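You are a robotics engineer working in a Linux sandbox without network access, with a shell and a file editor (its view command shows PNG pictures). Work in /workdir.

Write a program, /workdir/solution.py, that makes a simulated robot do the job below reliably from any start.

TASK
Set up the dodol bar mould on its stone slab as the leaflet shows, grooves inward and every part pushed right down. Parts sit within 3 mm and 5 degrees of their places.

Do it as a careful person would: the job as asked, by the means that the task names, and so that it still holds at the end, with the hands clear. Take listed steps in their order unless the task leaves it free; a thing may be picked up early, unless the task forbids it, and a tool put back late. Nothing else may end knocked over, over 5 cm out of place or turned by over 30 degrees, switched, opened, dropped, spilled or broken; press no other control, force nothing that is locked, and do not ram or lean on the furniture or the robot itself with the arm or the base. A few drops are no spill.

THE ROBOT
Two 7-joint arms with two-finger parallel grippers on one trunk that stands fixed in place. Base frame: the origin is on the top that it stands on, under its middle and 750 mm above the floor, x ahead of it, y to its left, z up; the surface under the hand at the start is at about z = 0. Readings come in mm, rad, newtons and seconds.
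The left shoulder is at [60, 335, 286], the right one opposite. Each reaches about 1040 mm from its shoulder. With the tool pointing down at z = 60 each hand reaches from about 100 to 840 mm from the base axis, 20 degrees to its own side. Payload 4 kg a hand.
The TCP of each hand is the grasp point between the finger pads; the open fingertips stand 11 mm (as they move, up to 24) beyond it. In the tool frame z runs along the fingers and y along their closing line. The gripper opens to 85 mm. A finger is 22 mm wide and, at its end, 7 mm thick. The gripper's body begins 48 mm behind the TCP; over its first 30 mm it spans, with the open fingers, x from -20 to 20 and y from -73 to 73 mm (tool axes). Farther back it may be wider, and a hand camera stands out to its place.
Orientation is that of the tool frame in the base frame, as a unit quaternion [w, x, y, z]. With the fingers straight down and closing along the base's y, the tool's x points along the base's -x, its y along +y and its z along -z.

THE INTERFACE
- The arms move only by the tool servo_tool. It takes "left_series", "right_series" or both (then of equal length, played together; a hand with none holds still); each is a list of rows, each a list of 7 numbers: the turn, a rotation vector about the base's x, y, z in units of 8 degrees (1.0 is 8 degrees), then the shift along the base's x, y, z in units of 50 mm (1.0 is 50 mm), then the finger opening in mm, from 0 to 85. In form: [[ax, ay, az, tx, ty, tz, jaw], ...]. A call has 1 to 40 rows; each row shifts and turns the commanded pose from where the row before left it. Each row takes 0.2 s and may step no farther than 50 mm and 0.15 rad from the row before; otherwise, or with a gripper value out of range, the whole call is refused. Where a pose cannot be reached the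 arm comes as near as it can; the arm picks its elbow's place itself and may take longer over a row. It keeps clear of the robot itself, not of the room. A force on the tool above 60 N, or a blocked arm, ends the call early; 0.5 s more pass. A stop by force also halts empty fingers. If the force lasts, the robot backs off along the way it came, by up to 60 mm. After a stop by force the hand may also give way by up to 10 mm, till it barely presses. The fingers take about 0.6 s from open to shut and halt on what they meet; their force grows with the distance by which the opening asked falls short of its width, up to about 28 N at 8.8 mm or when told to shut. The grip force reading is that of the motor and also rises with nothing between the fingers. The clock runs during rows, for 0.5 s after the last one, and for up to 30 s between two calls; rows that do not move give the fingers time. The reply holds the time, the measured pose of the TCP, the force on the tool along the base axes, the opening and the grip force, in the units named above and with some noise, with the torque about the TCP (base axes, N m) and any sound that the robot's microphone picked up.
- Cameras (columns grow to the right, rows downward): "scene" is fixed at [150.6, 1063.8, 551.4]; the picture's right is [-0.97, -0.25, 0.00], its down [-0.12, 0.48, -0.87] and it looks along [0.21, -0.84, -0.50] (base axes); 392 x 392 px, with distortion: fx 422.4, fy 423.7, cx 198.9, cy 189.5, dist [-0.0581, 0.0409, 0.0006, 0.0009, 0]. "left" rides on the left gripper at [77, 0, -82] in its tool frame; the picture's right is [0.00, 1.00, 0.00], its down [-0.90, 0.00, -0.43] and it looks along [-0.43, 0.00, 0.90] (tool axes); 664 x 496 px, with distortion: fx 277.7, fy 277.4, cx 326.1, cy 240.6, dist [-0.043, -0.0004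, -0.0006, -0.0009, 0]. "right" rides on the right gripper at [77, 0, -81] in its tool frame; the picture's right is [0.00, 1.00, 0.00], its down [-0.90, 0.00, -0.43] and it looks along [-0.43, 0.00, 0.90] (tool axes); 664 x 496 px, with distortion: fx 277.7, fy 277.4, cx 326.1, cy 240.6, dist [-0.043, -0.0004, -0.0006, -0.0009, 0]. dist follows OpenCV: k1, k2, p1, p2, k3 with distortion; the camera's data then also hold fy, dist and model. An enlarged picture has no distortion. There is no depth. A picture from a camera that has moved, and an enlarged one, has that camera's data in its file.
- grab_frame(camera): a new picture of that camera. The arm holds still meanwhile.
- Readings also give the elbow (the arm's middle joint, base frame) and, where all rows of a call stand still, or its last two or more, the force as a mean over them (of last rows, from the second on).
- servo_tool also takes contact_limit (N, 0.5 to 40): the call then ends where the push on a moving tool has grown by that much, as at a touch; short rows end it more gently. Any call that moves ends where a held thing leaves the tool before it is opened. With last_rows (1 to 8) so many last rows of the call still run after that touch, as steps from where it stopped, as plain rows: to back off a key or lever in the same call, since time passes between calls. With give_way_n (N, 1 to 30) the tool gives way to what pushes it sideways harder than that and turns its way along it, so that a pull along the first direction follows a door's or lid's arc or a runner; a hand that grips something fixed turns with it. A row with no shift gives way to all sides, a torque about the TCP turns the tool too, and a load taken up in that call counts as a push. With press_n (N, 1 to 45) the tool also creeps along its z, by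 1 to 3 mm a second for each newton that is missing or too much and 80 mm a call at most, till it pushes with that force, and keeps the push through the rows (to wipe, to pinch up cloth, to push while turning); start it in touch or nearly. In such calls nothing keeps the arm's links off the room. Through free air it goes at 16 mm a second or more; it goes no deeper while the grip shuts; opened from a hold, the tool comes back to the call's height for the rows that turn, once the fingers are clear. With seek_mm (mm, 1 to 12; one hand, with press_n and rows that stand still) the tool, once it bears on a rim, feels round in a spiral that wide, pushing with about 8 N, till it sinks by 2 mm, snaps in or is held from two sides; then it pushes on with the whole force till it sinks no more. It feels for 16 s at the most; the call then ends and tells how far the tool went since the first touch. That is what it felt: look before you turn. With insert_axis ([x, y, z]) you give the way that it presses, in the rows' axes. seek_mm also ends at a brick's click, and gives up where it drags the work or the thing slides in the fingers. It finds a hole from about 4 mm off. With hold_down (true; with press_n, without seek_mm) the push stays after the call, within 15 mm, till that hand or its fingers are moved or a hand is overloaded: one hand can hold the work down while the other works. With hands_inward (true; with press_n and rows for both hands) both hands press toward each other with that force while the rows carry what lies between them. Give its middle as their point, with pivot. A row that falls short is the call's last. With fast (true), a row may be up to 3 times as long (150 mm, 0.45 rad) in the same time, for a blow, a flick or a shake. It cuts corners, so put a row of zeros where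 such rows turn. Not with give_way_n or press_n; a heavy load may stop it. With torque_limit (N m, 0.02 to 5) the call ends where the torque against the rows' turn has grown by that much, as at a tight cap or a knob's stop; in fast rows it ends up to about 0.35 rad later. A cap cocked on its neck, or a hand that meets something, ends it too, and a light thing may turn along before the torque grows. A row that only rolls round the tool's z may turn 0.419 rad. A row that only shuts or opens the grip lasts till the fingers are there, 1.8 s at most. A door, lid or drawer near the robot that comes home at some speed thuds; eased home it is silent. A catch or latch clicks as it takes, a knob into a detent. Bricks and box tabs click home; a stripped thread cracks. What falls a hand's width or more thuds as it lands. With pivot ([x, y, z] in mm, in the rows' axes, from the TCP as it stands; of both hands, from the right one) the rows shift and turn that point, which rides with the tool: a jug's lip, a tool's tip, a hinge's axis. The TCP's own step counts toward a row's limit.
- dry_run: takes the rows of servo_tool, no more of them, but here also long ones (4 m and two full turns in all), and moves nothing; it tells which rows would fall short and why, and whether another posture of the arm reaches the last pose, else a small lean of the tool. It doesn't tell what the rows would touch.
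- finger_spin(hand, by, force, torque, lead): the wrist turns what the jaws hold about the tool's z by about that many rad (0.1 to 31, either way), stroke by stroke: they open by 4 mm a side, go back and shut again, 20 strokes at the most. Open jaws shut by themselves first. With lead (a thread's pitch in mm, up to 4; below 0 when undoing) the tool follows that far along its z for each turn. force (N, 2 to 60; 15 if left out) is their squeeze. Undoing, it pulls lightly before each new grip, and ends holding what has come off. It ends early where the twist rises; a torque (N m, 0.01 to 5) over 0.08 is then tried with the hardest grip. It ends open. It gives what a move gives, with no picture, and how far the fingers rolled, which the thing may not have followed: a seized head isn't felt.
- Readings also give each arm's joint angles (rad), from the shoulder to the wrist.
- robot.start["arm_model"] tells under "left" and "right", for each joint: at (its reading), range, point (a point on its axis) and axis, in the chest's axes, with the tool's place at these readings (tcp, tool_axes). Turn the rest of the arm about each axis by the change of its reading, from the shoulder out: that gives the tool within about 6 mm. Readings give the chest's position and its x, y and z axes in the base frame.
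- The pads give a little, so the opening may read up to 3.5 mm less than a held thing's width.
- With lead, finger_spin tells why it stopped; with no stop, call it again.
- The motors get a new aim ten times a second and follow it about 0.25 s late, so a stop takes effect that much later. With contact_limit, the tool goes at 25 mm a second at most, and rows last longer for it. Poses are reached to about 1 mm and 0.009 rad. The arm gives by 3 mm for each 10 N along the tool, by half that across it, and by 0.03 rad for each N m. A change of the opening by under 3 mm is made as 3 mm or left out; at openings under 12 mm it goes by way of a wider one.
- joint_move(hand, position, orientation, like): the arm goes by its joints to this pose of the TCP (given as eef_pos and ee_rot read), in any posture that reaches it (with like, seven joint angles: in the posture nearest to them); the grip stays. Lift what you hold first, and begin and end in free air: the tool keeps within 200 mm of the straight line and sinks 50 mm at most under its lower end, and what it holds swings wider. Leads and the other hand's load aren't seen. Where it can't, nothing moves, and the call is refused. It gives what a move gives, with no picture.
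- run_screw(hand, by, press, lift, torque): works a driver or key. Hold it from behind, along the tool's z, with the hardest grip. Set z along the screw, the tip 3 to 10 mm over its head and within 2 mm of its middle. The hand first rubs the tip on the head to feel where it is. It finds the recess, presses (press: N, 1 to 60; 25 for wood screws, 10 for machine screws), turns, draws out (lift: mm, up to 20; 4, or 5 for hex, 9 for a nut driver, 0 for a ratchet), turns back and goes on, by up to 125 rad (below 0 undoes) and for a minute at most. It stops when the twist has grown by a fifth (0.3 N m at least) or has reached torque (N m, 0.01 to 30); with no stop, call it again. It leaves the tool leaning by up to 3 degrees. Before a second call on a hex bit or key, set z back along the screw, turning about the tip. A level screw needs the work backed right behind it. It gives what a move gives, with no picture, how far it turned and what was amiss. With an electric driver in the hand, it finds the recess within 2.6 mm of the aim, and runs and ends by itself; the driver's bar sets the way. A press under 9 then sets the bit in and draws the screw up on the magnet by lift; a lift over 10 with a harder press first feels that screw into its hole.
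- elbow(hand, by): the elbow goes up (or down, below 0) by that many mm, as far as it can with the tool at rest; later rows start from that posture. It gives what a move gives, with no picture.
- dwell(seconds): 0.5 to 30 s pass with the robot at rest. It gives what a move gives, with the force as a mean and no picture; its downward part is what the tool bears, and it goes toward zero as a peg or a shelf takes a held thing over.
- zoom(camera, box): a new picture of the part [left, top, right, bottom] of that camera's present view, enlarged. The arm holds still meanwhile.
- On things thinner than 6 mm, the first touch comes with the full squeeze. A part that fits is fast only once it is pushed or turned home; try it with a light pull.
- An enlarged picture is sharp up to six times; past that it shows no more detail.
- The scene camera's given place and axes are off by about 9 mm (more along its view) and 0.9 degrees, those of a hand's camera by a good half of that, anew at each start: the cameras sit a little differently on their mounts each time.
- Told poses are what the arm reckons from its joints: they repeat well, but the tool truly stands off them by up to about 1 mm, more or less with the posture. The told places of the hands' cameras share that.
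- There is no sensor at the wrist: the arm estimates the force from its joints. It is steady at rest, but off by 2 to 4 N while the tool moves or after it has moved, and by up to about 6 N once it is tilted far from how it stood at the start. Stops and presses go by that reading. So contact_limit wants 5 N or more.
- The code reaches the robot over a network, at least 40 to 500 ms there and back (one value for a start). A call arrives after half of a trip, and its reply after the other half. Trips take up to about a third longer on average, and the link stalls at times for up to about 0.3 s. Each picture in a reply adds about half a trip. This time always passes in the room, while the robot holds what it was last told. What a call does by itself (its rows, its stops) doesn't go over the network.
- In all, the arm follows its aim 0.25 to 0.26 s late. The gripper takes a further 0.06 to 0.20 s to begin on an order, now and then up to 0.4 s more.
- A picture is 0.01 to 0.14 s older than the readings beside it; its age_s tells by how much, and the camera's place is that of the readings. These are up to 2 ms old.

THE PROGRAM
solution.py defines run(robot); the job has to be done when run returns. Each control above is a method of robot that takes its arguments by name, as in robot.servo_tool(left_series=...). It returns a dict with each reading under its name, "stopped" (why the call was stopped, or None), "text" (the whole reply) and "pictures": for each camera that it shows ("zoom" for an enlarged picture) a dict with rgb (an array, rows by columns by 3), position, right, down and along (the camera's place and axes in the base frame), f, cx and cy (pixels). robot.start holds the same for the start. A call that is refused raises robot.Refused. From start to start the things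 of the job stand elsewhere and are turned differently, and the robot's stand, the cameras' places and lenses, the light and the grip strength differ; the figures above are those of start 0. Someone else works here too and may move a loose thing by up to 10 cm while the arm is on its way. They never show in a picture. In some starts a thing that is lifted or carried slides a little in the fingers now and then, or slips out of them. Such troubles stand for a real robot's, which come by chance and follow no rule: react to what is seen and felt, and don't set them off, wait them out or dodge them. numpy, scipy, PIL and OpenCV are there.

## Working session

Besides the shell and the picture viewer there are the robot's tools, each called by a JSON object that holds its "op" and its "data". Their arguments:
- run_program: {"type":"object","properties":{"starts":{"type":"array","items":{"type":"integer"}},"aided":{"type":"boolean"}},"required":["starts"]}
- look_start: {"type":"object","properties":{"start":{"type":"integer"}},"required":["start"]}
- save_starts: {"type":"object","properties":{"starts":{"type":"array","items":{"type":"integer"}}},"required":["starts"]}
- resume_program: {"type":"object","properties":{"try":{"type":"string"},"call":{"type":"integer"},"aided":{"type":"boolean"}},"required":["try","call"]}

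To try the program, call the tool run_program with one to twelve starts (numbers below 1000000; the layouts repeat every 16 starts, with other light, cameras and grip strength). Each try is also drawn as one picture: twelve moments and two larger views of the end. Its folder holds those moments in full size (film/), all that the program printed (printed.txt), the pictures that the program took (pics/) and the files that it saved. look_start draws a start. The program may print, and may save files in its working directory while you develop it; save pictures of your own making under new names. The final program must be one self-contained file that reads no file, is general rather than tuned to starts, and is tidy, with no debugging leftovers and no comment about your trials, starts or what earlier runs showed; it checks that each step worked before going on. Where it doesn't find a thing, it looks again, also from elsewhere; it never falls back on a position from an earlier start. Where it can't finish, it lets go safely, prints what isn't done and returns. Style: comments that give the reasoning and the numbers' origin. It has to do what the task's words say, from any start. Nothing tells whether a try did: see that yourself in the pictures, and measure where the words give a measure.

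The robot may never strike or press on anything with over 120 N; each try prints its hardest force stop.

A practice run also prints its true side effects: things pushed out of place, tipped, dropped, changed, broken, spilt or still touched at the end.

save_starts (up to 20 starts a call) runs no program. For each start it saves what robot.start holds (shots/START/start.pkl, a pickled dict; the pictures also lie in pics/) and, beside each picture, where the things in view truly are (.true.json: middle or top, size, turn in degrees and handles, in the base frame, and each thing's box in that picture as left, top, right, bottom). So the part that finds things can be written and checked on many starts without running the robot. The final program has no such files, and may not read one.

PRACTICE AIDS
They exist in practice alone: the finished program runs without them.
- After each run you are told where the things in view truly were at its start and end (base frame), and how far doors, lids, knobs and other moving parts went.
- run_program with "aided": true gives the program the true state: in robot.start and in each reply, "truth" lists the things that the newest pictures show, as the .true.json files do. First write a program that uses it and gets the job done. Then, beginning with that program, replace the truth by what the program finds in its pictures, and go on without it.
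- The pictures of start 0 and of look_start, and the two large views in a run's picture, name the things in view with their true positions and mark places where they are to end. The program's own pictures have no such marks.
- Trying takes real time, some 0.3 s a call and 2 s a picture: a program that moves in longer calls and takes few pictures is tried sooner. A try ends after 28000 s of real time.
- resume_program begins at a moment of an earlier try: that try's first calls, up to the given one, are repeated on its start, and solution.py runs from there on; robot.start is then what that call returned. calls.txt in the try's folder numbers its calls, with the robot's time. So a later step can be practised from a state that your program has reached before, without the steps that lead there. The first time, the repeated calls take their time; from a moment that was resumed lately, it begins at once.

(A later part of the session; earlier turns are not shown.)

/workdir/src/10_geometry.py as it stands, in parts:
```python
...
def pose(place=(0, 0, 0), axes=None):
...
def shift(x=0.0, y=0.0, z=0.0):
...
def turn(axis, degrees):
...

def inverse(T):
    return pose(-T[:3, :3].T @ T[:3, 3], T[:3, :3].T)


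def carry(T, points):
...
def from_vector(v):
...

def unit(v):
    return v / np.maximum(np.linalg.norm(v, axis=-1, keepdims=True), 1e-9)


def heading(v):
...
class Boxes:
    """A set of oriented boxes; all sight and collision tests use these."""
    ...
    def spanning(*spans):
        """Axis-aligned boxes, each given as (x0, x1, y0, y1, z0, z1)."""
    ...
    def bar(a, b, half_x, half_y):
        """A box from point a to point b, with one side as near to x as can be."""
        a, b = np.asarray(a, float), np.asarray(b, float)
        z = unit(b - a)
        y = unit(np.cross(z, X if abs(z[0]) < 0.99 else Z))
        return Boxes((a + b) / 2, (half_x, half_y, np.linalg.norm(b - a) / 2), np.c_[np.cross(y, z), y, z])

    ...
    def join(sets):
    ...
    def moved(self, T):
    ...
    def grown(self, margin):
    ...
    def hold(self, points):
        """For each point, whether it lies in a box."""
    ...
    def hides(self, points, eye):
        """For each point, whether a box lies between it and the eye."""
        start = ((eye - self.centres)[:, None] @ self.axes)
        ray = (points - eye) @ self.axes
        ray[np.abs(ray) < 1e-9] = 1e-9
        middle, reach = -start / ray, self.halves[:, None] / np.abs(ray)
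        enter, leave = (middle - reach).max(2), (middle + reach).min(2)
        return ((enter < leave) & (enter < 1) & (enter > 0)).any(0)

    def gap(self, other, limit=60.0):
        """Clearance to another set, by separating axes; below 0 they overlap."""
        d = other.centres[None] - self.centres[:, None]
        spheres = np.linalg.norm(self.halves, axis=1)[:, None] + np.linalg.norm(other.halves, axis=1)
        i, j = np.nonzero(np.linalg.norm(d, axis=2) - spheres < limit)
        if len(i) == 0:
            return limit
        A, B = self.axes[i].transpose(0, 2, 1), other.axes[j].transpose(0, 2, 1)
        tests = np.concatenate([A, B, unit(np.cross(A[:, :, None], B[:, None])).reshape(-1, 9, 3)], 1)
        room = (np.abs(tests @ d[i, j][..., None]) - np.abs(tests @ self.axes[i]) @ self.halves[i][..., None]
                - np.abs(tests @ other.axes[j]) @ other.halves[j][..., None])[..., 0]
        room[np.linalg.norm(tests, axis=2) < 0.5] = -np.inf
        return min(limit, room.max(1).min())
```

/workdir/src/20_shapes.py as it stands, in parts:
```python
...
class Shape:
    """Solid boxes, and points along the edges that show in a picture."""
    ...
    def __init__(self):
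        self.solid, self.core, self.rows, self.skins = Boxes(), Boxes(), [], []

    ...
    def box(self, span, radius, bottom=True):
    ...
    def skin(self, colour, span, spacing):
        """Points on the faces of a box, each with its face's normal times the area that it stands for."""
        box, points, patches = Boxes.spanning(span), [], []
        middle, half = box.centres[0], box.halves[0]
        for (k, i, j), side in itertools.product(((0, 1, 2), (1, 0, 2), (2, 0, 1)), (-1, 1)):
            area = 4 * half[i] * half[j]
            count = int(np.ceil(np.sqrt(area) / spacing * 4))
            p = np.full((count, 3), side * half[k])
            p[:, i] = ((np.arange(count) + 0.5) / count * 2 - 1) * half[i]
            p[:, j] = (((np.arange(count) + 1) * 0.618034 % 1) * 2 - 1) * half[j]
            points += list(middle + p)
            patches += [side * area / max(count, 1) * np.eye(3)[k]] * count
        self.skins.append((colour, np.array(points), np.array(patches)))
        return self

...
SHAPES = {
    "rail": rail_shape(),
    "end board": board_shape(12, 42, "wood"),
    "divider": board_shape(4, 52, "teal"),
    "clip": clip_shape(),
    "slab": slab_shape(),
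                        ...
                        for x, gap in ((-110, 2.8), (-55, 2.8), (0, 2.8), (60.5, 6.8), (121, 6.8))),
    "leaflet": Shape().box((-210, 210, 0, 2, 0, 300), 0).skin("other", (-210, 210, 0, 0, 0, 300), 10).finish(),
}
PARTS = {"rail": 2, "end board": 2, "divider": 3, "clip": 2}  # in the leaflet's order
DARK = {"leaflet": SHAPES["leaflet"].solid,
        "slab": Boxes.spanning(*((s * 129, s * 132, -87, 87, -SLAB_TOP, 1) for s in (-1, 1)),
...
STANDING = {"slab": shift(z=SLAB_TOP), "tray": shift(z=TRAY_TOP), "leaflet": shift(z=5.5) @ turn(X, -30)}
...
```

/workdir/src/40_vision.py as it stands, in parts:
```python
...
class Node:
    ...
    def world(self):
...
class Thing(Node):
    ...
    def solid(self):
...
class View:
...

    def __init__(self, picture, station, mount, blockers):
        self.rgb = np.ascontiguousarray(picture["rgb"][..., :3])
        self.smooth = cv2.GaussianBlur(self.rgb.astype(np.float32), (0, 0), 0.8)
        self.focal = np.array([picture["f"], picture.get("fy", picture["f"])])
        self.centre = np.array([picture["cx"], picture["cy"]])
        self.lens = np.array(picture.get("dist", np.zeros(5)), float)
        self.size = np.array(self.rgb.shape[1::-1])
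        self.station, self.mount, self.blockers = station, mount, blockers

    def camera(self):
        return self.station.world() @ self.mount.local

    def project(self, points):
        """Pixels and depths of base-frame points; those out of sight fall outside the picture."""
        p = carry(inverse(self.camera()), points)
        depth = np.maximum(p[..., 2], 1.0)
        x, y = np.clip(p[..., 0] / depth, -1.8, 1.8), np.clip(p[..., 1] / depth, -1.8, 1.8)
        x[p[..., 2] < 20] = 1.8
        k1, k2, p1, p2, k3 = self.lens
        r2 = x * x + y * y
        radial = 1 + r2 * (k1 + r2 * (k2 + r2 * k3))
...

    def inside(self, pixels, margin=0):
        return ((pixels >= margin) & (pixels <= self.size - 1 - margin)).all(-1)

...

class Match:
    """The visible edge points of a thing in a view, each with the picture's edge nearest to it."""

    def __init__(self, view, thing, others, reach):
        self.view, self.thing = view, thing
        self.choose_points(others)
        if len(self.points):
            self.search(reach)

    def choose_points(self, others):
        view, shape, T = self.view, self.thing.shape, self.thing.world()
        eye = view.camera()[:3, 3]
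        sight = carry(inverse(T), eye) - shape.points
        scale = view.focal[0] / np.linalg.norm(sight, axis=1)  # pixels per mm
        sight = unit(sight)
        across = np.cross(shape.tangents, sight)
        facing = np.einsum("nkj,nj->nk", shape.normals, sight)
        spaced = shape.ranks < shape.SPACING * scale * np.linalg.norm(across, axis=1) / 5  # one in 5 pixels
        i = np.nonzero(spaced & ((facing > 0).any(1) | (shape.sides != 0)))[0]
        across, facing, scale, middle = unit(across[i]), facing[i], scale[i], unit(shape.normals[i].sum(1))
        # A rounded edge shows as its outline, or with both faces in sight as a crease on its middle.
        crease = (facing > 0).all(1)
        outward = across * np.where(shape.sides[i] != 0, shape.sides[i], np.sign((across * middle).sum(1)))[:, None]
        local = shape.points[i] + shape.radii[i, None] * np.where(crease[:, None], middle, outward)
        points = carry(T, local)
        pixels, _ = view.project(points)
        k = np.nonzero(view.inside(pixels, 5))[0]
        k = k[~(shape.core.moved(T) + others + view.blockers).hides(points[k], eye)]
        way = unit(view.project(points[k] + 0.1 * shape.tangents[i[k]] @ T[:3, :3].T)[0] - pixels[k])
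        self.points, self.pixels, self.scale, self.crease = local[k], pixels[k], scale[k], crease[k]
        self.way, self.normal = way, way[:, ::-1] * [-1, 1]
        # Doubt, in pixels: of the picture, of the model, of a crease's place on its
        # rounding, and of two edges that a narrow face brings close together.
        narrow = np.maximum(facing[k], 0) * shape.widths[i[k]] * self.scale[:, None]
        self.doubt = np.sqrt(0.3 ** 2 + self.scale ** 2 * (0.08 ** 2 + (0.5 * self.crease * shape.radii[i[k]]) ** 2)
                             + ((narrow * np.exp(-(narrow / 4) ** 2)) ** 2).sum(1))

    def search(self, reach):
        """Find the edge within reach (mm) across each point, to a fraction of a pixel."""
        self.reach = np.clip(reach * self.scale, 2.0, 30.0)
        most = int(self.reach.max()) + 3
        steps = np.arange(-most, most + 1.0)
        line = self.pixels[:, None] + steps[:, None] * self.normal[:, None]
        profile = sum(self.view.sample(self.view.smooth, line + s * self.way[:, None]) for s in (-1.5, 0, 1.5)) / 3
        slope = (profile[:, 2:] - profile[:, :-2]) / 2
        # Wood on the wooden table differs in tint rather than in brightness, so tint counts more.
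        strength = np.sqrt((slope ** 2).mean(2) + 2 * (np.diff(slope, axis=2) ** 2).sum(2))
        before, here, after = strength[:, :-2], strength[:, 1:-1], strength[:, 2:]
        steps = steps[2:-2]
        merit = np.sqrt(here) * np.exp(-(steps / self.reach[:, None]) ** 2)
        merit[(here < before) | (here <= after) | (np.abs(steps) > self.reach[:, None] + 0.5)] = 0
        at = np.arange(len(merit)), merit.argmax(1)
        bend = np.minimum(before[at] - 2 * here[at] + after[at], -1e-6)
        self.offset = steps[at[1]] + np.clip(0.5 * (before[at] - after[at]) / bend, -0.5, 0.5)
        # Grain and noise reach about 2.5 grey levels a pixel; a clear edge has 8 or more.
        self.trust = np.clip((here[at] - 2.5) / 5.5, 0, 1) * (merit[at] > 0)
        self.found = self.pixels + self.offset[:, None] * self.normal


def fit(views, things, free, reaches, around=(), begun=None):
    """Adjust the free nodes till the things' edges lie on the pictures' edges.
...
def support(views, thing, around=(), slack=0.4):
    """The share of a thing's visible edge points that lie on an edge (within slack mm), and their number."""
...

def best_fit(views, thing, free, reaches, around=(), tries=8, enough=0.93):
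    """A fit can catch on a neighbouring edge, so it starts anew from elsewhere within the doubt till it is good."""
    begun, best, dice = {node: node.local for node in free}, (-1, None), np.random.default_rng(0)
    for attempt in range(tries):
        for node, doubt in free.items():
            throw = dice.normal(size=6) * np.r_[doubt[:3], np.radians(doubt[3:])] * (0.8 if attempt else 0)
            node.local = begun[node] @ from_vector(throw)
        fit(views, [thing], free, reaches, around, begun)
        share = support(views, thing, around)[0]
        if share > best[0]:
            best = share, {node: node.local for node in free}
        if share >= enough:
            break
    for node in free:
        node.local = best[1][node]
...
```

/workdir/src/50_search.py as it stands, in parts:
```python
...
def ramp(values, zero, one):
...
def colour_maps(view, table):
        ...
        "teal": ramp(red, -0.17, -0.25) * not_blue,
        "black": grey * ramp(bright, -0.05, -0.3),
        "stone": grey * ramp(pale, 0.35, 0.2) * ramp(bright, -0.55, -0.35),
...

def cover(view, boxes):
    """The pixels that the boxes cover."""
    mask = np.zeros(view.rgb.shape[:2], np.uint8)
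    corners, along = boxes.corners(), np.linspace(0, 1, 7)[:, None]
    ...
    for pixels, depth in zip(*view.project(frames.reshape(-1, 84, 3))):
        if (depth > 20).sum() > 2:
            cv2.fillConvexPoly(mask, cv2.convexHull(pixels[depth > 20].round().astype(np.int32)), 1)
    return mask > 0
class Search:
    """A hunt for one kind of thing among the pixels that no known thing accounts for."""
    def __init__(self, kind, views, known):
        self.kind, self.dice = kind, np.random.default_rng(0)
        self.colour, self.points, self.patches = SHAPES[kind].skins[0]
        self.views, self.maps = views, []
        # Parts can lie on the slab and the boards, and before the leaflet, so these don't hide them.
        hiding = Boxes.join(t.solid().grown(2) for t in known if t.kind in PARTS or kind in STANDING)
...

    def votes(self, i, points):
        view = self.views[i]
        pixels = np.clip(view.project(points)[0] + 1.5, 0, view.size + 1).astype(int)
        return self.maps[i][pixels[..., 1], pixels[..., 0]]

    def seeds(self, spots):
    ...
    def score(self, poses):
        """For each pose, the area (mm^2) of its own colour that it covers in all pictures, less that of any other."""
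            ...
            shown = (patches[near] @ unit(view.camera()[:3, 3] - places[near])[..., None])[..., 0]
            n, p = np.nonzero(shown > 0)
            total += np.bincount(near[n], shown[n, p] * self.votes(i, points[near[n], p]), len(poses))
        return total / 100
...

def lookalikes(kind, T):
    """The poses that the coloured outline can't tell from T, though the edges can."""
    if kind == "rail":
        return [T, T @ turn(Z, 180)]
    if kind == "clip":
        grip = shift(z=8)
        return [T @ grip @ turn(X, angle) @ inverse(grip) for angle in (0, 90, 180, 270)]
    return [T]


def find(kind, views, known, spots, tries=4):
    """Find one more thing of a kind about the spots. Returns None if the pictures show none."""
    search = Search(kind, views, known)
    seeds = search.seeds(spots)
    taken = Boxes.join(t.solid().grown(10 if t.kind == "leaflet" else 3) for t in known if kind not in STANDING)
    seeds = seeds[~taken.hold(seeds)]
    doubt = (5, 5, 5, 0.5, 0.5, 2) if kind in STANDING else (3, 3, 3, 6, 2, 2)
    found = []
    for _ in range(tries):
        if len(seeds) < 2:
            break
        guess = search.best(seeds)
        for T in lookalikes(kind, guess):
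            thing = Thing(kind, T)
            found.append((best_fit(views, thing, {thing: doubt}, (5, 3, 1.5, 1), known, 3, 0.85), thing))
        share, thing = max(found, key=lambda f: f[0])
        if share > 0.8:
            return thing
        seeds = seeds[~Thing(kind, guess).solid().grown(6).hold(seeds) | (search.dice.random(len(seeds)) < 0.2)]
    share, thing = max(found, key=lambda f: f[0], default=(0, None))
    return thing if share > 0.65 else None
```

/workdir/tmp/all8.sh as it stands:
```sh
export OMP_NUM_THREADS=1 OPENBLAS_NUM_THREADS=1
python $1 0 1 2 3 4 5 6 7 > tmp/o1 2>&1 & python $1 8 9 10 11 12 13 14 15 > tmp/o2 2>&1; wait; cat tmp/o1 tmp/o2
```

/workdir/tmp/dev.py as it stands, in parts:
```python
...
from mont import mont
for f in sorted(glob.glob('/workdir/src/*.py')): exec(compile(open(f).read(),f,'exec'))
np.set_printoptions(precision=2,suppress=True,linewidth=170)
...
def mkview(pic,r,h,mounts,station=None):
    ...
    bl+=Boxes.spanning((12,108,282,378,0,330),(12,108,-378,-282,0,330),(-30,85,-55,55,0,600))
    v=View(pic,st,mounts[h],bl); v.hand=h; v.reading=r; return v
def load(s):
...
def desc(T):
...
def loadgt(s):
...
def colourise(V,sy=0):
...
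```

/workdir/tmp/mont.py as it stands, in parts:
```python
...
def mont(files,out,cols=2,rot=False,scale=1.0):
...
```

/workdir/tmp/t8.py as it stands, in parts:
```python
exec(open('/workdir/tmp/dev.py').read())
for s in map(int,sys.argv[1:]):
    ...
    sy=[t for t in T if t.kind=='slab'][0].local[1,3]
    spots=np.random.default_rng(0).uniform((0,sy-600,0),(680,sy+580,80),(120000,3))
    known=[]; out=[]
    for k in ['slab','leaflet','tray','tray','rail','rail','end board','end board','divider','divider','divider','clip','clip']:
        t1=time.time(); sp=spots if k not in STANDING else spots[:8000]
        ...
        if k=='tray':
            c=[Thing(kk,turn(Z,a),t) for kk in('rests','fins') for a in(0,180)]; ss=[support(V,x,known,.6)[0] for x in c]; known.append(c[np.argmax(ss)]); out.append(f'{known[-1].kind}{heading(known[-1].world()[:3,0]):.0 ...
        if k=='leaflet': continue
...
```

```bash
cd /workdir && python - <<'E'
s=open('src/50_search.py').read()
a=s.index("        # Parts can lie on the slab"); b=s.index("    def votes")
s=s[:a]+'''        # A known thing may hide the one sought, and its own colour proves nothing. Slab, boards and
        # leaflet lie behind the parts, but their flanks and print are as dark as a clip's grip.
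        hiding = Boxes.join(t.solid().grown(2) for t in known if t.kind in PARTS or kind in STANDING)
        alike = Boxes.join(t.solid().grown(2) for t in known if t.shape.colour == self.colour)
        if self.colour == "black":
            alike += Boxes.join(DARK[t.kind].moved(t.world()) for t in known if t.kind in DARK)
        for view in views:
            votes = view.colours[self.colour]
            self.maps.append(np.pad(votes * ~(cover(view, alike + view.blockers) | cover(view, hiding) & (votes < 0)), 1))

'''+s[b:]
s=s.replace("        self.colour, self.points, self.patches = SHAPES[kind].skins[0]\n","        self.colour, self.points, self.patches = SHAPES[kind].colour, SHAPES[kind].spots, SHAPES[kind].patches\n")
a=s.index("def find(")
s=s[:a]+'''def find(kind, views, known, spots, tries=4):
    """Find one more thing of a kind about the spots. Returns None if the pictures show none."""
    search = Search(kind, views, known)
    seeds = search.seeds(spots)
    solids = Boxes.join(t.solid() for t in known if kind in PARTS)
    seeds = seeds[~solids.grown(3).hold(seeds)]
    doubt = (5, 5, 5, 0.5, 0.5, 2) if kind in STANDING else (3, 3, 3, 6, 2, 2)
    best = 0.65, None
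    for _ in range(tries):
        if len(seeds) < 2 or best[0] > 0.8:
            break
        guess = search.best(seeds)
        seeing = [v for v in views if v.inside(v.project(guess[:3, 3][None])[0], -100).all()]
        for T in lookalikes(kind, guess):
            thing = Thing(kind, T)
            share = best_fit(seeing, thing, {thing: doubt}, (5, 3, 1.5, 1), known, 2, 0.85)
            if share > best[0] and (kind in STANDING or (solids + TABLE).gap(thing.solid()) > -4):
                best = share, thing
        seeds = seeds[~Thing(kind, guess).solid().grown(10).hold(seeds) | (search.dice.random(len(seeds)) < 0.2)]
    return best[1]


'''
open('src/50_search.py','w').write(s)
s=open('src/20_shapes.py').read()
s=s.replace("self.solid, self.core, self.rows, self.skins = Boxes(), Boxes(), [], []","self.solid, self.core, self.rows, self.colour = Boxes(), Boxes(), [], None")
s=s.replace("self.skins.append((colour, np.array(points), np.array(patches)))","self.colour, self.spots, self.patches = colour, np.array(points), np.array(patches)")
s=s.replace('''DARK = {"leaflet": SHAPES["leaflet"].solid,''','''TABLE = Boxes.spanning((-300, 1000, -1200, 1200, -300, 0))
DARK = {"leaflet": SHAPES["leaflet"].solid.grown(3), "fins": SHAPES["fins"].solid.grown(2), "rests": SHAPES["rests"].solid,''')
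s=s.replace('''PARTS = {"rail": 2, "end board": 2, "divider": 3, "clip": 2}  # in the leaflet's order''','''PARTS = {"rail": 2, "divider": 3, "end board": 2, "clip": 2}  # how many there are, the easiest to see first''')
s=s.replace('Shape().box((-210, 210, 0, 2, 0, 300), 0).skin(','Shape().box((-210, 210, 0, 2, 0, 300), 0).skin(')
open('src/20_shapes.py','w').write(s)
s=open('tmp/t8.py').read()
s=s.replace("'end board','end board','divider','divider','divider'","'divider','divider','divider','end board','end board'").replace("(0,sy-600,0)","(0,sy-570,0)").replace("; out.append(f'{known[-1].kind}{heading(known[-1].world()[:3,0]):.0f} {np.sort(ss)[-2:]}')","")
open('tmp/t8.py','w').write(s)
E
OMP_NUM_THREADS=1 python -m cProfile -s tottime tmp/t8.py 11 | head -30 | cut -c1-150;  bash tmp/all8.sh tmp/t8.py
```

```text
11 33.5s ['clip NONE', 'clip NONE']
         6589378 function calls (6573757 primitive calls) in 34.852 seconds

   Ordered by: internal time

   ncalls  tottime  percall  cumtime  percall filename:lineno(function)
    33587    6.014    0.000   10.501    0.000 40_vision.py:46(project)
      285    4.152    0.015   12.846    0.045 50_search.py:81(score)
   157241    3.161    0.000    3.161    0.000 {method 'reduce' of 'numpy.ufunc' objects}
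    88510    2.382    0.000    2.425    0.000 10_geometry.py:37(carry)
    87034    1.467    0.000    1.467    0.000 _methods.py:98(_clip)
     5707    1.321    0.000    9.937    0.002 40_vision.py:75(choose_points)
     5707    0.989    0.000    3.230    0.001 10_geometry.py:112(hides)
     5364    0.927    0.000    8.813    0.002 50_search.py:70(votes)
       77    0.863    0.011   13.927    0.181 40_vision.py:125(fit)
    21703    0.775    0.000    0.775    0.000 {method 'nonzero' of 'numpy.ndarray' objects}
     4766    0.698    0.000    1.782    0.000 40_vision.py:103(search)
    33641    0.622    0.000    0.680    0.000 shape_base.py:380(stack)
    17552    0.518    0.000    1.714    0.000 numeric.py:1556(cross)
    62041    0.514    0.000    1.161    0.000 10_geometry.py:33(inverse)
    23834    0.503    0.000    0.683    0.000 _index_tricks_impl.py:344(__getitem__)
   140309    0.433    0.000    0.433    0.000 {method 'astype' of 'numpy.ndarray' objects}
    48229    0.429    0.000    0.956    0.000 _linalg.py:2623(norm)
   105403    0.402    0.000    0.615    0.000 numeric.py:1420(normalize_axis_tuple)
    77477    0.377    0.000    0.517    0.000 _twodim_base_impl.py:176(eye)
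    35882    0.293    0.000    0.908    0.000 10_geometry.py:56(unit)
    52692    0.292    0.000    1.038    0.000 numeric.py:1482(moveaxis)
    14316    0.288    0.000    0.288    0.000 {remap}
    55275    0.278    0.000    0.303    0.000 40_vision.py:43(camera)
   207098    0.264    0.000    2.910    0.000 fromnumeric.py:51(_wrapfunc)
0 19.0s ['clip NONE', 'clip NONE']
1 16.1s ['tray 389.4 88.7 sup 0.89 [663.  60.   7.] t 0.8', 'rail 124.8 1.2 sup 0.84 [239. 317.  30.] t 1.0', 'clip NONE', 'clip NONE']
2 12.6s ['tray 426.0 79.9 sup 0.89 [663.  78.   6.] t 0.8', 'clip NONE']
3 11.7s []
4 15.8s ['rail 5.0 0.5 sup 0.81 [200. 385.  28.] t 1.0', 'clip NONE']
5 17.6s ['divider 1.6 2.8 sup 0.97 [ 312. -368.   34.] t 1.0', 'end board 0.4 2.4 sup 0.94 [ 372. -368.   29.] t 0.6', 'clip 0.3 2.9 sup 0.90 [456. 334.  21.] t 1.0', 'clip NONE']
6 17.6s ['divider 2.0 0.9 sup 0.96 [ 238. -515.   33.] t 0.5', 'divider 2.2 2.0 sup 0.97 [ 348. -522.   34.] t 0.5', 'clip 5.6 16.0 sup 0.69 [497. 194.  18.] t 4.7', 'clip NONE']
7 14.1s ['end board 7.9 2.5 sup 0.87 [ 413. -540.   29.] t 0.6']
8 14.3s ['clip 0.2 3.8 sup 0.91 [448. 268.  26.] t 1.0', 'clip NONE']
9 12.8s ['clip 0.3 2.2 sup 0.88 [509. 373.  20.] t 0.9', 'clip NONE']
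10 12.6s ['clip 1.3 10.3 sup 0.94 [379. 119.  15.] t 1.1']
11 14.8s ['clip NONE', 'clip NONE']
12 12.7s ['divider 0.4 2.1 sup 0.96 [ 191. -388.   36.] t 0.5', 'divider 3.5 4.5 sup 0.89 [ 301. -385.   39.] t 0.5', 'clip NONE']
13 13.0s ['divider 3.4 1.6 sup 0.96 [ 351. -324.   33.] t 0.5', 'clip NONE']
14 17.4s ['divider 2.1 2.0 sup 0.96 [ 296. -347.   36.] t 0.7', 'divider 2.0 2.6 sup 0.96 [ 352. -348.   38.] t 0.6', 'end board 2.2 6.2 sup 0.83 [ 332. -332.   29.] t 0.6', 'clip NONE', 'clip NONE']
15 19.7s ['clip 9.2 164.6 sup 0.66 [363. 445.  33.] t 6.5']
```

```bash
cd /workdir && python - <<'E'
s=open('src/40_vision.py').read()
a=s.index("    def __init__(self, picture"); b=s.index("    def inside(")
s=s[:a]+'''    def __init__(self, picture, station, mount, blockers):
        self.lens = np.array([[picture["f"], 0, picture["cx"]], [0, picture.get("fy", picture["f"]), picture["cy"]], Z])
        self.focal, self.size = picture["f"], np.array(picture["rgb"].shape[1::-1])
        straight = cv2.initUndistortRectifyMap(self.lens, np.array(picture.get("dist", np.zeros(5)), float), None,
                                               self.lens, self.size.tolist(), cv2.CV_32FC1)
        self.smooth = cv2.remap(cv2.GaussianBlur(picture["rgb"][..., :3].astype(np.float32), (0, 0), 0.7), *straight,
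                                cv2.INTER_LINEAR, borderMode=cv2.BORDER_REPLICATE)
        self.station, self.mount, self.blockers = station, mount, blockers

    def camera(self):
        return self.station.world() @ self.mount.local

    def project(self, points):
        """Pixels and depths of base-frame points; those behind the lens fall outside the picture."""
        M = self.lens @ inverse(self.camera())[:3]
        p = points @ M[:, :3].T + M[:, 3]
        p[p[..., 2] < 15] = -1e4, -1e4, 10
        return p[..., :2] / p[..., 2:], p[..., 2]

'''+s[b:]
s=s.replace("view.focal[0]","view.focal")
open('src/40_vision.py','w').write(s)
s=open('src/50_search.py').read()
s=s.replace("view.rgb.shape[:2]","view.size[::-1]").replace("if t.shape.colour == self.colour)","if t.shape.colour == self.colour or kind in STANDING)").replace("if t.kind in PARTS or kind in STANDING)","if t.kind in PARTS)")
s=s.replace('''        if (depth > 20).sum() > 2:
            cv2.fillConvexPoly(mask, cv2.convexHull(pixels[depth > 20].round().astype(np.int32)), 1)''','''        if (depth > 15).sum() > 2:
            cv2.fillConvexPoly(mask, cv2.convexHull(pixels[depth > 15].round().astype(np.int32)), 1)''')
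s=s.replace('''        view = self.views[i]
        pixels = np.clip(view.project(points)[0] + 1.5, 0, view.size + 1).astype(int)
        return self.maps[i][pixels[..., 1], pixels[..., 0]]
''','''        pixels = self.views[i].project(points)[0] + 1.5
        rows, columns = self.maps[i].shape  # the maps have a border of zeros
        return self.maps[i][pixels[:, 1].clip(0, rows - 1).astype(int), pixels[:, 0].clip(0, columns - 1).astype(int)]
''')
s=s.replace('''            n, p = np.nonzero(shown > 0)
            total += np.bincount(near[n], shown[n, p] * self.votes(i, points[near[n], p]), len(poses))''','''            votes = self.votes(i, points[near].reshape(-1, 3)).reshape(shown.shape)
            total[near] += (np.maximum(shown, 0) * votes).sum(1)''')
open('src/50_search.py','w').write(s)
s=open('src/20_shapes.py').read()
s=s.replace(''' "rests": SHAPES["rests"].solid,''','')
open('src/20_shapes.py','w').write(s)
s=open('tmp/dev.py').read()
s=s.replace("v.hand=h;","v.hand=h; v.rgb=np.clip(v.smooth,0,255).astype(np.uint8);")
open('tmp/dev.py','w').write(s)
E
OMP_NUM_THREADS=1 python -m cProfile -s tottime tmp/t8.py 11 | head -14 | cut -c1-150;  bash tmp/all8.sh tmp/t8.py
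```

```text
11 15.3s ['clip 0.1 0.7 sup 0.90 [357. 299.  26.] t 4.4']
         4516720 function calls (4501250 primitive calls) in 16.505 seconds

   Ordered by: internal time

   ncalls  tottime  percall  cumtime  percall filename:lineno(function)
    26320    3.591    0.000    4.013    0.000 40_vision.py:46(project)
   125030    2.116    0.000    2.116    0.000 {method 'reduce' of 'numpy.ufunc' objects}
      255    1.040    0.004    5.211    0.020 50_search.py:81(score)
     4824    0.768    0.000    4.440    0.001 50_search.py:70(votes)
     3938    0.627    0.000    4.857    0.001 40_vision.py:69(choose_points)
     3938    0.548    0.000    2.032    0.001 10_geometry.py:112(hides)
       61    0.441    0.007    6.585    0.108 40_vision.py:119(fit)
     3697    0.423    0.000    1.137    0.000 40_vision.py:97(search)
0 13.7s ['clip 0.4 1.2 sup 0.93 [294. 542.  25.] t 3.9']
1 8.9s []
2 11.6s ['clip 3.0 13.4 sup 0.72 [396. 370.  24.] t 3.6']
3 12.9s ['leaflet NONE', 'clip NONE']
4 13.2s ['rail 143.1 13.0 sup 0.90 [202. 381.  28.] t 0.7', 'divider 0.7 2.1 sup 0.94 [ 289. -312.   34.] t 0.4', 'clip 2.9 6.7 sup 0.72 [481. 294.  22.] t 3.6', 'clip NONE']
5 13.0s ['leaflet NONE', 'divider 1.4 3.1 sup 0.97 [ 312. -368.   35.] t 0.4', 'clip 0.3 2.7 sup 0.90 [456. 334.  21.] t 1.5', 'clip NONE']
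6 14.6s ['leaflet NONE', 'divider 2.1 0.8 sup 0.93 [ 238. -515.   33.] t 0.4', 'divider 2.6 2.4 sup 0.97 [ 348. -522.   33.] t 0.3', 'clip NONE', 'clip NONE']
7 8.4s []
8 11.4s ['divider 1.4 2.4 sup 0.97 [ 348. -404.   35.] t 0.4', 'clip 0.2 3.4 sup 0.91 [449. 268.  26.] t 0.9']
9 8.5s ['divider 2.1 1.2 sup 0.95 [ 234. -312.   33.] t 0.4', 'clip 0.5 2.5 sup 0.89 [509. 373.  20.] t 0.8']
10 16.5s ['rail 42.6 0.4 sup 0.72 [187. 201.  30.] t 3.5', 'rail NONE', 'end board NONE', 'end board NONE', 'clip 1.0 9.2 sup 0.91 [380. 119.  16.] t 1.1']
11 11.4s ['clip 0.1 0.7 sup 0.90 [357. 299.  26.] t 3.3']
12 14.4s ['leaflet NONE', 'divider 0.6 2.6 sup 0.96 [ 191. -388.   36.] t 0.4', 'divider 0.3 2.1 sup 0.90 [ 302. -385.   35.] t 0.4', 'clip NONE']
13 13.1s ['divider 3.7 1.8 sup 0.95 [ 351. -324.   33.] t 0.5', 'clip 3.8 164.9 sup 0.72 [466. 284.  28.] t 3.1', 'clip NONE']
14 8.9s []
15 13.3s ['clip 4.2 165.6 sup 0.75 [366. 446.  23.] t 4.8']
```

```bash
cd /workdir && cat > tmp/t9.py <<'E'
exec(open('/workdir/tmp/dev.py').read())
def prep(s):
    D,M,V,T,leaf=loadgt(s); sy=[t for t in T if t.kind=='slab'][0].local[1,3]; colourise(V,sy)
    T.append(Thing('leaflet',shift(leaf['centre'][0],leaf['centre'][1],0)@turn(Z,leaf['yaw'])@shift(0,-96,0)@STANDING['leaflet']))
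    for t in [t for t in T if t.kind=='tray']: T.append(Thing('rests' if t.local[1,3]>sy else 'fins',np.eye(4),t))
    return V,T,np.random.default_rng(0).uniform((0,sy-570,0),(680,sy+580,80),(120000,3))
for s,k in ((10,'rail'),(3,'leaflet'),(5,'leaflet'),(6,'clip'),(13,'clip'),(4,'clip'),(15,'clip')):
    V,T,spots=prep(s); known=[t for t in T if t.kind!=k]
    if k=='leaflet': spots=spots[:8000]; spots=spots[spots[:,0]>450]; known=[t for t in T if t.kind=='slab']
    S=Search(k,V,known); seeds=S.seeds(spots); seeds=seeds[~Boxes.join(t.solid() for t in known).grown(3).hold(seeds)]
    G=[t for t in T if t.kind==k]
    print(s,k,len(seeds),'gt',[(desc(g.local),round(S.score(g.local[None])[0]),int(g.solid().grown(5).hold(seeds).sum())) for g in G])
    for i in range(2):
        g=S.best(seeds); print('    ',desc(g),round(S.score(g[None])[0]))
E
python tmp/t9.py
```

```text
10 rail 1345 gt [('[146.3 214.2 27.6] yaw 161.3 pitch -3.1 roll -0.3', 53770, 531), ('[298.2 211.4 28.7] yaw 81.0 pitch -0.1 roll -0.4', 48634, 453)]
     [177.5 204.4 28.9] yaw 162.0 pitch -2.3 roll 176.4 57510
     [178.1 203.9 26.3] yaw 161.0 pitch 3.2 roll 3.3 55705
3 leaflet 867 gt [('[534.0 -213.0 5.5] yaw -90.0 pitch 0.0 roll -30.0', 259554, 60)]
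     [535.8 -186.4 5.5] yaw -91.4 pitch 0.0 roll -30.0 267578
     [535.2 -185.9 5.5] yaw -91.8 pitch 0.0 roll -30.0 267956
5 leaflet 809 gt [('[492.1 -51.4 5.5] yaw -88.0 pitch 0.0 roll -30.0', 269885, 56)]
     [497.7 -21.4 5.5] yaw -91.2 pitch 0.0 roll -30.0 279246
     [497.0 -21.9 5.5] yaw -91.4 pitch 0.0 roll -30.0 278929
6 clip 71 gt [('[390.0 158.2 26.1] yaw -78.3 pitch 0.1 roll -0.5', 187, 10), ('[492.9 193.0 21.1] yaw 118.4 pitch 3.8 roll 0.4', 2972, 27)]
     [496.8 191.7 19.5] yaw 108.4 pitch -9.5 roll -20.4 4073
     [486.0 190.9 26.1] yaw 99.7 pitch -1.8 roll 93.8 3692
13 clip 34 gt [('[380.1 313.1 25.2] yaw -112.5 pitch 0.6 roll -0.7', 911, 7), ('[464.7 285.4 25.2] yaw -98.5 pitch -0.1 roll -0.0', 1992, 23)]
     [466.3 290.4 32.3] yaw 76.6 pitch -17.9 roll 165.2 3100
     [468.7 285.8 20.5] yaw 83.9 pitch -2.6 roll -13.8 3031
4 clip 70 gt [('[384.8 312.6 26.2] yaw -94.2 pitch 0.1 roll -0.3', 1607, 15), ('[480.9 294.8 24.2] yaw 17.6 pitch -7.4 roll 2.2', 1811, 17)]
     [483.4 292.9 19.2] yaw -155.7 pitch -3.7 roll 14.1 2819
     [482.3 294.4 19.8] yaw -155.1 pitch 7.0 roll 5.3 2892
15 clip 83 gt [('[406.2 488.2 21.2] yaw 82.7 pitch -4.4 roll -1.5', 1993, 21), ('[363.7 442.9 24.4] yaw 87.6 pitch 0.2 roll -0.7', 1670, 24)]
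     [409.6 488.7 16.7] yaw -94.8 pitch 2.3 roll 11.8 2688
     [368.5 443.0 20.5] yaw 85.5 pitch -12.0 roll -21.3 2350
```

```bash
cd /workdir && python - <<'E'
s=open('src/40_vision.py').read()
s=s.replace('''        p = points @ M[:, :3].T + M[:, 3]
        p[p[..., 2] < 15] = -1e4, -1e4, 10
        return p[..., :2] / p[..., 2:], p[..., 2]
''','''        if points.size == 0:
            return points[..., :2], points[..., 2]
        pixels = cv2.perspectiveTransform(points.reshape(1, -1, 3).astype(float), M).reshape(*points.shape[:-1], 2)
        depth = points @ M[2, :3] + M[2, 3]
        pixels[depth <= 15] = -1e4
        return pixels, depth
''')
s=s.replace('''        return ((pixels >= margin) & (pixels <= self.size - 1 - margin)).all(-1)''','''        within = np.abs(pixels - (self.size - 1) / 2) <= (self.size - 1) / 2 - margin
        return within[..., 0] & within[..., 1]''')
s=s.replace('''np.sqrt((slope ** 2).mean(2) + 2 * (np.diff(slope, axis=2) ** 2).sum(2))''','''np.sqrt(cv2.transform(cv2.transform(slope, CONTRASTS) ** 2, np.ones((1, 3))))''')
s=s.replace('''        # Wood on the wooden table differs in tint rather than in brightness, so tint counts more.
''','')
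s=s.replace('''class Match:''','''# Wood on the wooden table differs in tint rather than in brightness, so tint counts more.
CONTRASTS = np.array([[0.33, 0.33, 0.33], [1.5, -1.5, 0], [0, 1.5, -1.5]])


class Match:''')
open('src/40_vision.py','w').write(s)
s=open('src/10_geometry.py').read()
a=s.index("        start = ((eye"); b=s.index("    def gap(")
s=s[:a]+'''        if len(points) == 0:
            return np.zeros(0, bool)
        sight, offsets = points.mean(0) - eye, self.centres - eye
        aside = offsets - np.clip(offsets @ sight / (sight @ sight), 0, 1)[:, None] * sight
        near = length(aside) < length(self.halves) + length(points - eye - sight).max()
        into = self.axes[near].transpose(0, 2, 1)
        ray = into @ (points - eye).T + 1e-9
        middle, reach = into @ offsets[near][..., None] / ray, self.halves[near][..., None] / np.abs(ray)
        enter, leave = (middle - reach).max(1), (middle + reach).min(1)
        return ((enter < leave) & (enter < 1) & (enter > 0)).any(0)

'''+s[b:]
s=s.replace('''def unit(v):
    return v / np.maximum(np.linalg.norm(v, axis=-1, keepdims=True), 1e-9)
''','''def length(v):
    return np.sqrt(np.einsum("...i,...i->...", v, v))


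def unit(v):
    return v / np.maximum(length(v), 1e-9)[..., None]


def cross(a, b):
    return a[..., [1, 2, 0]] * b[..., [2, 0, 1]] - a[..., [2, 0, 1]] * b[..., [1, 2, 0]]
''')
s=s.replace('''def inverse(T):
    return pose(-T[:3, :3].T @ T[:3, 3], T[:3, :3].T)''','''def inverse(T):
    return np.linalg.inv(T)''')
open('src/10_geometry.py','w').write(s)
import re,glob
for f in glob.glob('src/*.py'):
    s=open(f).read()
    s=s.replace('np.cross(','cross(')
    s=re.sub(r'np\.linalg\.norm\(([^(),]*(?:\[[^\]]*\])?[^(),]*)(, axis=-?\d)?\)',r'length(\1)',s)
    open(f,'w').write(s)
s=open('src/50_search.py').read()
s=s.replace('''        for view in views:
            votes = view.colours[self.colour]
            self.maps.append(np.pad(votes * ~(cover(view, alike + view.blockers) | cover(view, hiding) & (votes < 0)), 1))
''','''        for view in views:
            votes, robot = view.colours[self.colour], cover(view, view.blockers)
            unknown = cover(view, alike) | (cover(view, hiding) | robot) & (votes < 0)
            if self.colour not in ("wood", "teal"):  # the robot itself is black, grey and white
                unknown |= robot
            self.maps.append(np.pad(votes * ~unknown, 1))
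''')
s=s.replace('''"black": grey * ramp(bright, -0.05, -0.3),''','''"black": grey * ramp(bright, 0.1, -0.25),''')
a=s.index("def lookalikes(")
s=s[:a]+'''def lookalikes(kind, T):
    """The poses that the coloured outline can hardly tell from T, though the edges can."""
    if kind == "rail":
        return [T, T @ turn(Z, 180)]
    if kind == "clip":  # only its grip is black; the strip may lie below that or to either side
        level = shift(*carry(T, 8 * Z)) @ turn(Z, heading(T[:3, 0]))
        return [level @ turn(X, angle) @ shift(z=-8) for angle in (0, 90, -90, 180)]
    return [T]


def nearest_views(views, place, count):
    """The views that show a place, the nearest first."""
    seeing = [v for v in views if v.inside(v.project(place[None])[0], -40)[0]
              and not v.blockers.hides(place[None], v.camera()[:3, 3])[0]]
    return sorted(seeing, key=lambda v: length(v.camera()[:3, 3] - place))[:count]


def settle(things, views, known, doubt, rounds=8):
    """Fit each of some guesses at one thing, from ever new starts within the doubt. Returns (support, thing)."""
    best, dice = (0.0, None), np.random.default_rng(0)
    solids = Boxes.join(t.solid() for t in known) + TABLE
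    for attempt in range(rounds):
        for guess in things:
            thing = Thing(guess.kind, thrown(guess.local, doubt, dice) if attempt else guess.local, guess.parent)
            fit(views, [thing], {thing: doubt}, (6, 3, 1.5), known, {thing: guess.local})
            share = support(views, thing, known)[0]
            if share > best[0] and (thing.kind in STANDING or solids.gap(thing.solid()) > -4):
                best = share, thing
        if best[0] > 0.93 - 0.015 * attempt:
            break
    return best


def find(kind, views, known, spots, tries=3):
    """Find one more thing of a kind about the spots. Returns None if the pictures show none."""
    search = Search(kind, views, known)
    seeds = search.seeds(spots)
    seeds = seeds[~Boxes.join(t.solid().grown(3) for t in known if kind in PARTS).hold(seeds)]
    doubt = {"clip": (4, 4, 5, 8, 6, 8), "leaflet": (20, 5, 3, 0.5, 0.5, 2), "slab": (5, 5, 1, 0.2, 0.2, 2),
             "tray": (5, 5, 1, 0.2, 0.2, 2)}.get(kind, (7, 3, 3, 6, 2, 2))
    best = 0.68, None
    for _ in range(tries):
        if len(seeds) < 2 or best[0] > 0.8:
            break
        guess = search.best(seeds)
        seeing = views if kind in STANDING else nearest_views(views, guess[:3, 3], 8)
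        best = max(best, settle([Thing(kind, T) for T in lookalikes(kind, guess)], seeing, known, doubt),
                   key=lambda b: b[0])
        seeds = seeds[~Thing(kind, guess).solid().grown(10).hold(seeds) | (search.dice.random(len(seeds)) < 0.2)]
    return best[1]


'''
open('src/50_search.py','w').write(s)
s=open('src/40_vision.py').read()
s=s.replace('''            throw = dice.normal(size=6) * np.r_[doubt[:3], np.radians(doubt[3:])] * (0.8 if attempt else 0)
            node.local = begun[node] @ from_vector(throw)
''','''            node.local = thrown(begun[node], doubt, dice) if attempt else begun[node]
''').replace('''def best_fit(''','''def thrown(T, doubt, dice):
    """A random pose within the doubt about T."""
    return T @ from_vector(0.8 * dice.normal(size=6) * np.r_[doubt[:3], np.radians(doubt[3:])])


def best_fit(''')
open('src/40_vision.py','w').write(s)
E
grep -n "linalg.norm" src/*.py; bash tmp/all8.sh tmp/t8.py
```

```text
Traceback (most recent call last):
  File "/workdir/tmp/t8.py", line 1, in <module>
    exec(open('/workdir/tmp/dev.py').read())
    ~~~~^^^^^^^^^^^^^^^^^^^^^^^^^^^^^^^^^^^^
  File "<string>", line 4, in <module>
  File "/workdir/src/20_shapes.py", line 150, in <module>
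    "rail": rail_shape(),
            ~~~~~~~~~~^^
  File "/workdir/src/20_shapes.py", line 105, in rail_shape
    shape.edge(a + h * up, a + side + h * up, (up, normals[i]), (15, RAIL_HEIGHT))
    ~~~~~~~~~~^^^^^^^^^^^^^^^^^^^^^^^^^^^^^^^^^^^^^^^^^^^^^^^^^^^^^^^^^^^^^^^^^^^^
  File "/workdir/src/20_shapes.py", line 27, in edge
    length = length(b - a)
             ^^^^^^
UnboundLocalError: cannot access local variable 'length' where it is not associated with a value
Traceback (most recent call last):
  File "/workdir/tmp/t8.py", line 1, in <module>
    exec(open('/workdir/tmp/dev.py').read())
    ~~~~^^^^^^^^^^^^^^^^^^^^^^^^^^^^^^^^^^^^
  File "<string>", line 4, in <module>
  File "/workdir/src/20_shapes.py", line 150, in <module>
    "rail": rail_shape(),
            ~~~~~~~~~~^^
  File "/workdir/src/20_shapes.py", line 105, in rail_shape
    shape.edge(a + h * up, a + side + h * up, (up, normals[i]), (15, RAIL_HEIGHT))
    ~~~~~~~~~~^^^^^^^^^^^^^^^^^^^^^^^^^^^^^^^^^^^^^^^^^^^^^^^^^^^^^^^^^^^^^^^^^^^^
  File "/workdir/src/20_shapes.py", line 27, in edge
    length = length(b - a)
             ^^^^^^
UnboundLocalError: cannot access local variable 'length' where it is not associated with a value
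```

```bash
cd /workdir && python - <<'E'
s=open('src/20_shapes.py').read()
s=s.replace('''        length = length(b - a)
        margin = min(1.5, length / 3)  # corners pull the edge search off
        count = max(1, round((length - 2 * margin) / self.SPACING))
        for s in margin + (np.arange(count) + 0.5) * (length - 2 * margin) / count:
            self.rows.append([*(a + (b - a) * s / length),''','''        whole = length(b - a)
        margin = min(1.5, whole / 3)  # corners pull the edge search off
        count = max(1, round((whole - 2 * margin) / self.SPACING))
        for s in margin + (np.arange(count) + 0.5) * (whole - 2 * margin) / count:
            self.rows.append([*(a + (b - a) * s / whole),''')
open('src/20_shapes.py','w').write(s)
E
bash tmp/all8.sh tmp/t8.py
```

```text
0 9.1s ['rail 1.1 6.2 sup 0.94 [530. 462.  18.] t 0.4', 'clip NONE']
1 4.3s []
2 4.6s []
3 12.3s ['clip 1.8 8.6 sup 0.76 [469.  11.  24.] t 3.0', 'clip NONE']
4 9.6s ['rail 143.1 13.0 sup 0.89 [202. 381.  28.] t 0.6', 'divider 0.8 2.1 sup 0.93 [ 289. -312.   34.] t 0.2', 'clip NONE', 'clip NONE']
5 9.5s ['leaflet NONE', 'divider 1.3 3.2 sup 0.97 [ 312. -368.   35.] t 0.2', 'end board 0.7 2.1 sup 0.95 [ 372. -368.   29.] t 0.2', 'clip 0.4 3.9 sup 0.91 [456. 334.  21.] t 0.5', 'clip NONE']
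6 24.9s ['leaflet NONE', 'divider 2.0 0.9 sup 0.94 [ 238. -515.   33.] t 0.4', 'divider 2.4 2.9 sup 0.97 [ 348. -522.   33.] t 0.4', 'clip NONE', 'clip NONE']
7 7.0s []
8 4.9s ['clip 0.1 3.3 sup 0.90 [449. 268.  26.] t 0.5']
9 10.1s ['clip NONE', 'clip NONE']
10 6.8s ['end board 1.3 4.0 sup 0.83 [ 510. -363.   21.] t 0.4', 'clip 1.5 11.3 sup 0.94 [379. 119.  14.] t 0.3', 'clip NONE']
11 5.2s []
12 5.2s []
13 6.1s ['divider 3.4 2.1 sup 0.94 [ 351. -324.   33.] t 0.2']
14 5.5s ['divider 1.9 2.4 sup 0.95 [ 296. -347.   36.] t 0.2', 'end board 0.5 2.5 sup 0.92 [ 330. -332.   29.] t 0.2']
15 4.7s []
```

```bash
cd /workdir && sed -i "s/^for s,k in .*/for s,k in ((5,'leaflet'),(6,'clip'),(9,'clip'),(4,'clip'),(0,'clip'),(4,'rail')):/" tmp/t9.py && cat >> tmp/t9.py <<'E'
    print('   gt support',[round(float(support(nearest_views(V,g.local[:3,3],8),g,known)[0]),2) for g in G], [round(float(support(nearest_views(V,g.local[:3,3],8),Thing(k,g.local@turn(Z,180)),known)[0]),2) for g in G])
    if s in(6,9):
        for v in nearest_views(V,G[0].local[:3,3],8)[::2]:
            c=v.project(G[0].local[:3,3][None])[0][0].astype(int); m=S.maps[V.index(v)][1:-1,1:-1].astype(int)
            im=np.dstack([np.clip(-m,0,255),(m==0)*60,np.clip(2*m,0,255)]).astype(np.uint8)
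            f=lambda a:cv2.resize(cv2.getRectSubPix(np.ascontiguousarray(a),(180,120),c.tolist()),None,fx=2,fy=2)
            globals().setdefault('ims',[]).append(np.vstack([f(v.rgb[:,:,::-1]),f(im)]))
mont(ims,'tmp/a.png',4)
E
python tmp/t9.py
```

```text
5 leaflet 809 gt [('[492.1 -51.4 5.5] yaw -88.0 pitch 0.0 roll -30.0', 269885, 56)]
     [497.7 -21.4 5.5] yaw -91.2 pitch 0.0 roll -30.0 279246
     [497.0 -21.9 5.5] yaw -91.4 pitch 0.0 roll -30.0 278929
   gt support [0.89] [0.57]
6 clip 121 gt [('[390.0 158.2 26.1] yaw -78.3 pitch 0.1 roll -0.5', 1660, 15), ('[492.9 193.0 21.1] yaw 118.4 pitch 3.8 roll 0.4', 3518, 31)]
     [495.4 194.6 16.6] yaw -67.2 pitch 2.3 roll 9.6 4782
     [495.5 193.7 17.4] yaw 114.0 pitch -4.1 roll -10.7 4626
   gt support [0.9, 0.96] [0.87, 0.94]
9 clip 143 gt [('[398.8 293.8 26.0] yaw -97.8 pitch 0.0 roll -0.2', 3389, 21), ('[508.8 373.1 20.2] yaw 13.5 pitch -3.7 roll -2.3', 1599, 19)]
     [449.8 -77.0 29.7] yaw -129.8 pitch -10.6 roll 144.3 4240
     [457.4 -75.4 10.5] yaw -95.1 pitch -1.0 roll 74.0 4124
   gt support [0.89, 0.89] [0.9, 0.89]
4 clip 118 gt [('[384.8 312.6 26.2] yaw -94.2 pitch 0.1 roll -0.3', 3215, 23), ('[480.9 294.8 24.2] yaw 17.6 pitch -7.4 roll 2.2', 2141, 23)]
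     [445.3 -85.5 12.2] yaw 27.0 pitch -4.6 roll 107.5 3615
     [461.2 -78.0 19.4] yaw 95.3 pitch -10.4 roll -125.7 3777
   gt support [0.92, 0.91] [0.91, 0.91]
0 clip 125 gt [('[293.9 541.9 25.0] yaw 104.6 pitch 0.4 roll 0.9', 1613, 18), ('[383.8 464.7 26.8] yaw -65.9 pitch 1.5 roll 3.0', 3277, 23)]
     [479.9 274.7 26.4] yaw -65.9 pitch -3.5 roll 144.0 4111
     [480.6 277.7 16.0] yaw -62.5 pitch -5.6 roll 83.0 4242
   gt support [0.95, 0.88] [0.94, 0.88]
4 rail 1160 gt [('[201.9 380.4 28.3] yaw -74.9 pitch 0.1 roll -0.3', 42771, 428), ('[327.8 312.7 28.5] yaw 92.1 pitch 0.0 roll -0.4', 34550, 370)]
     [198.0 383.6 24.6] yaw 104.7 pitch -0.8 roll 7.9 47685
     [197.4 384.7 23.9] yaw 105.0 pitch -0.1 roll 5.9 47047
   gt support [0.97, 0.95] [0.89, 0.75]
```

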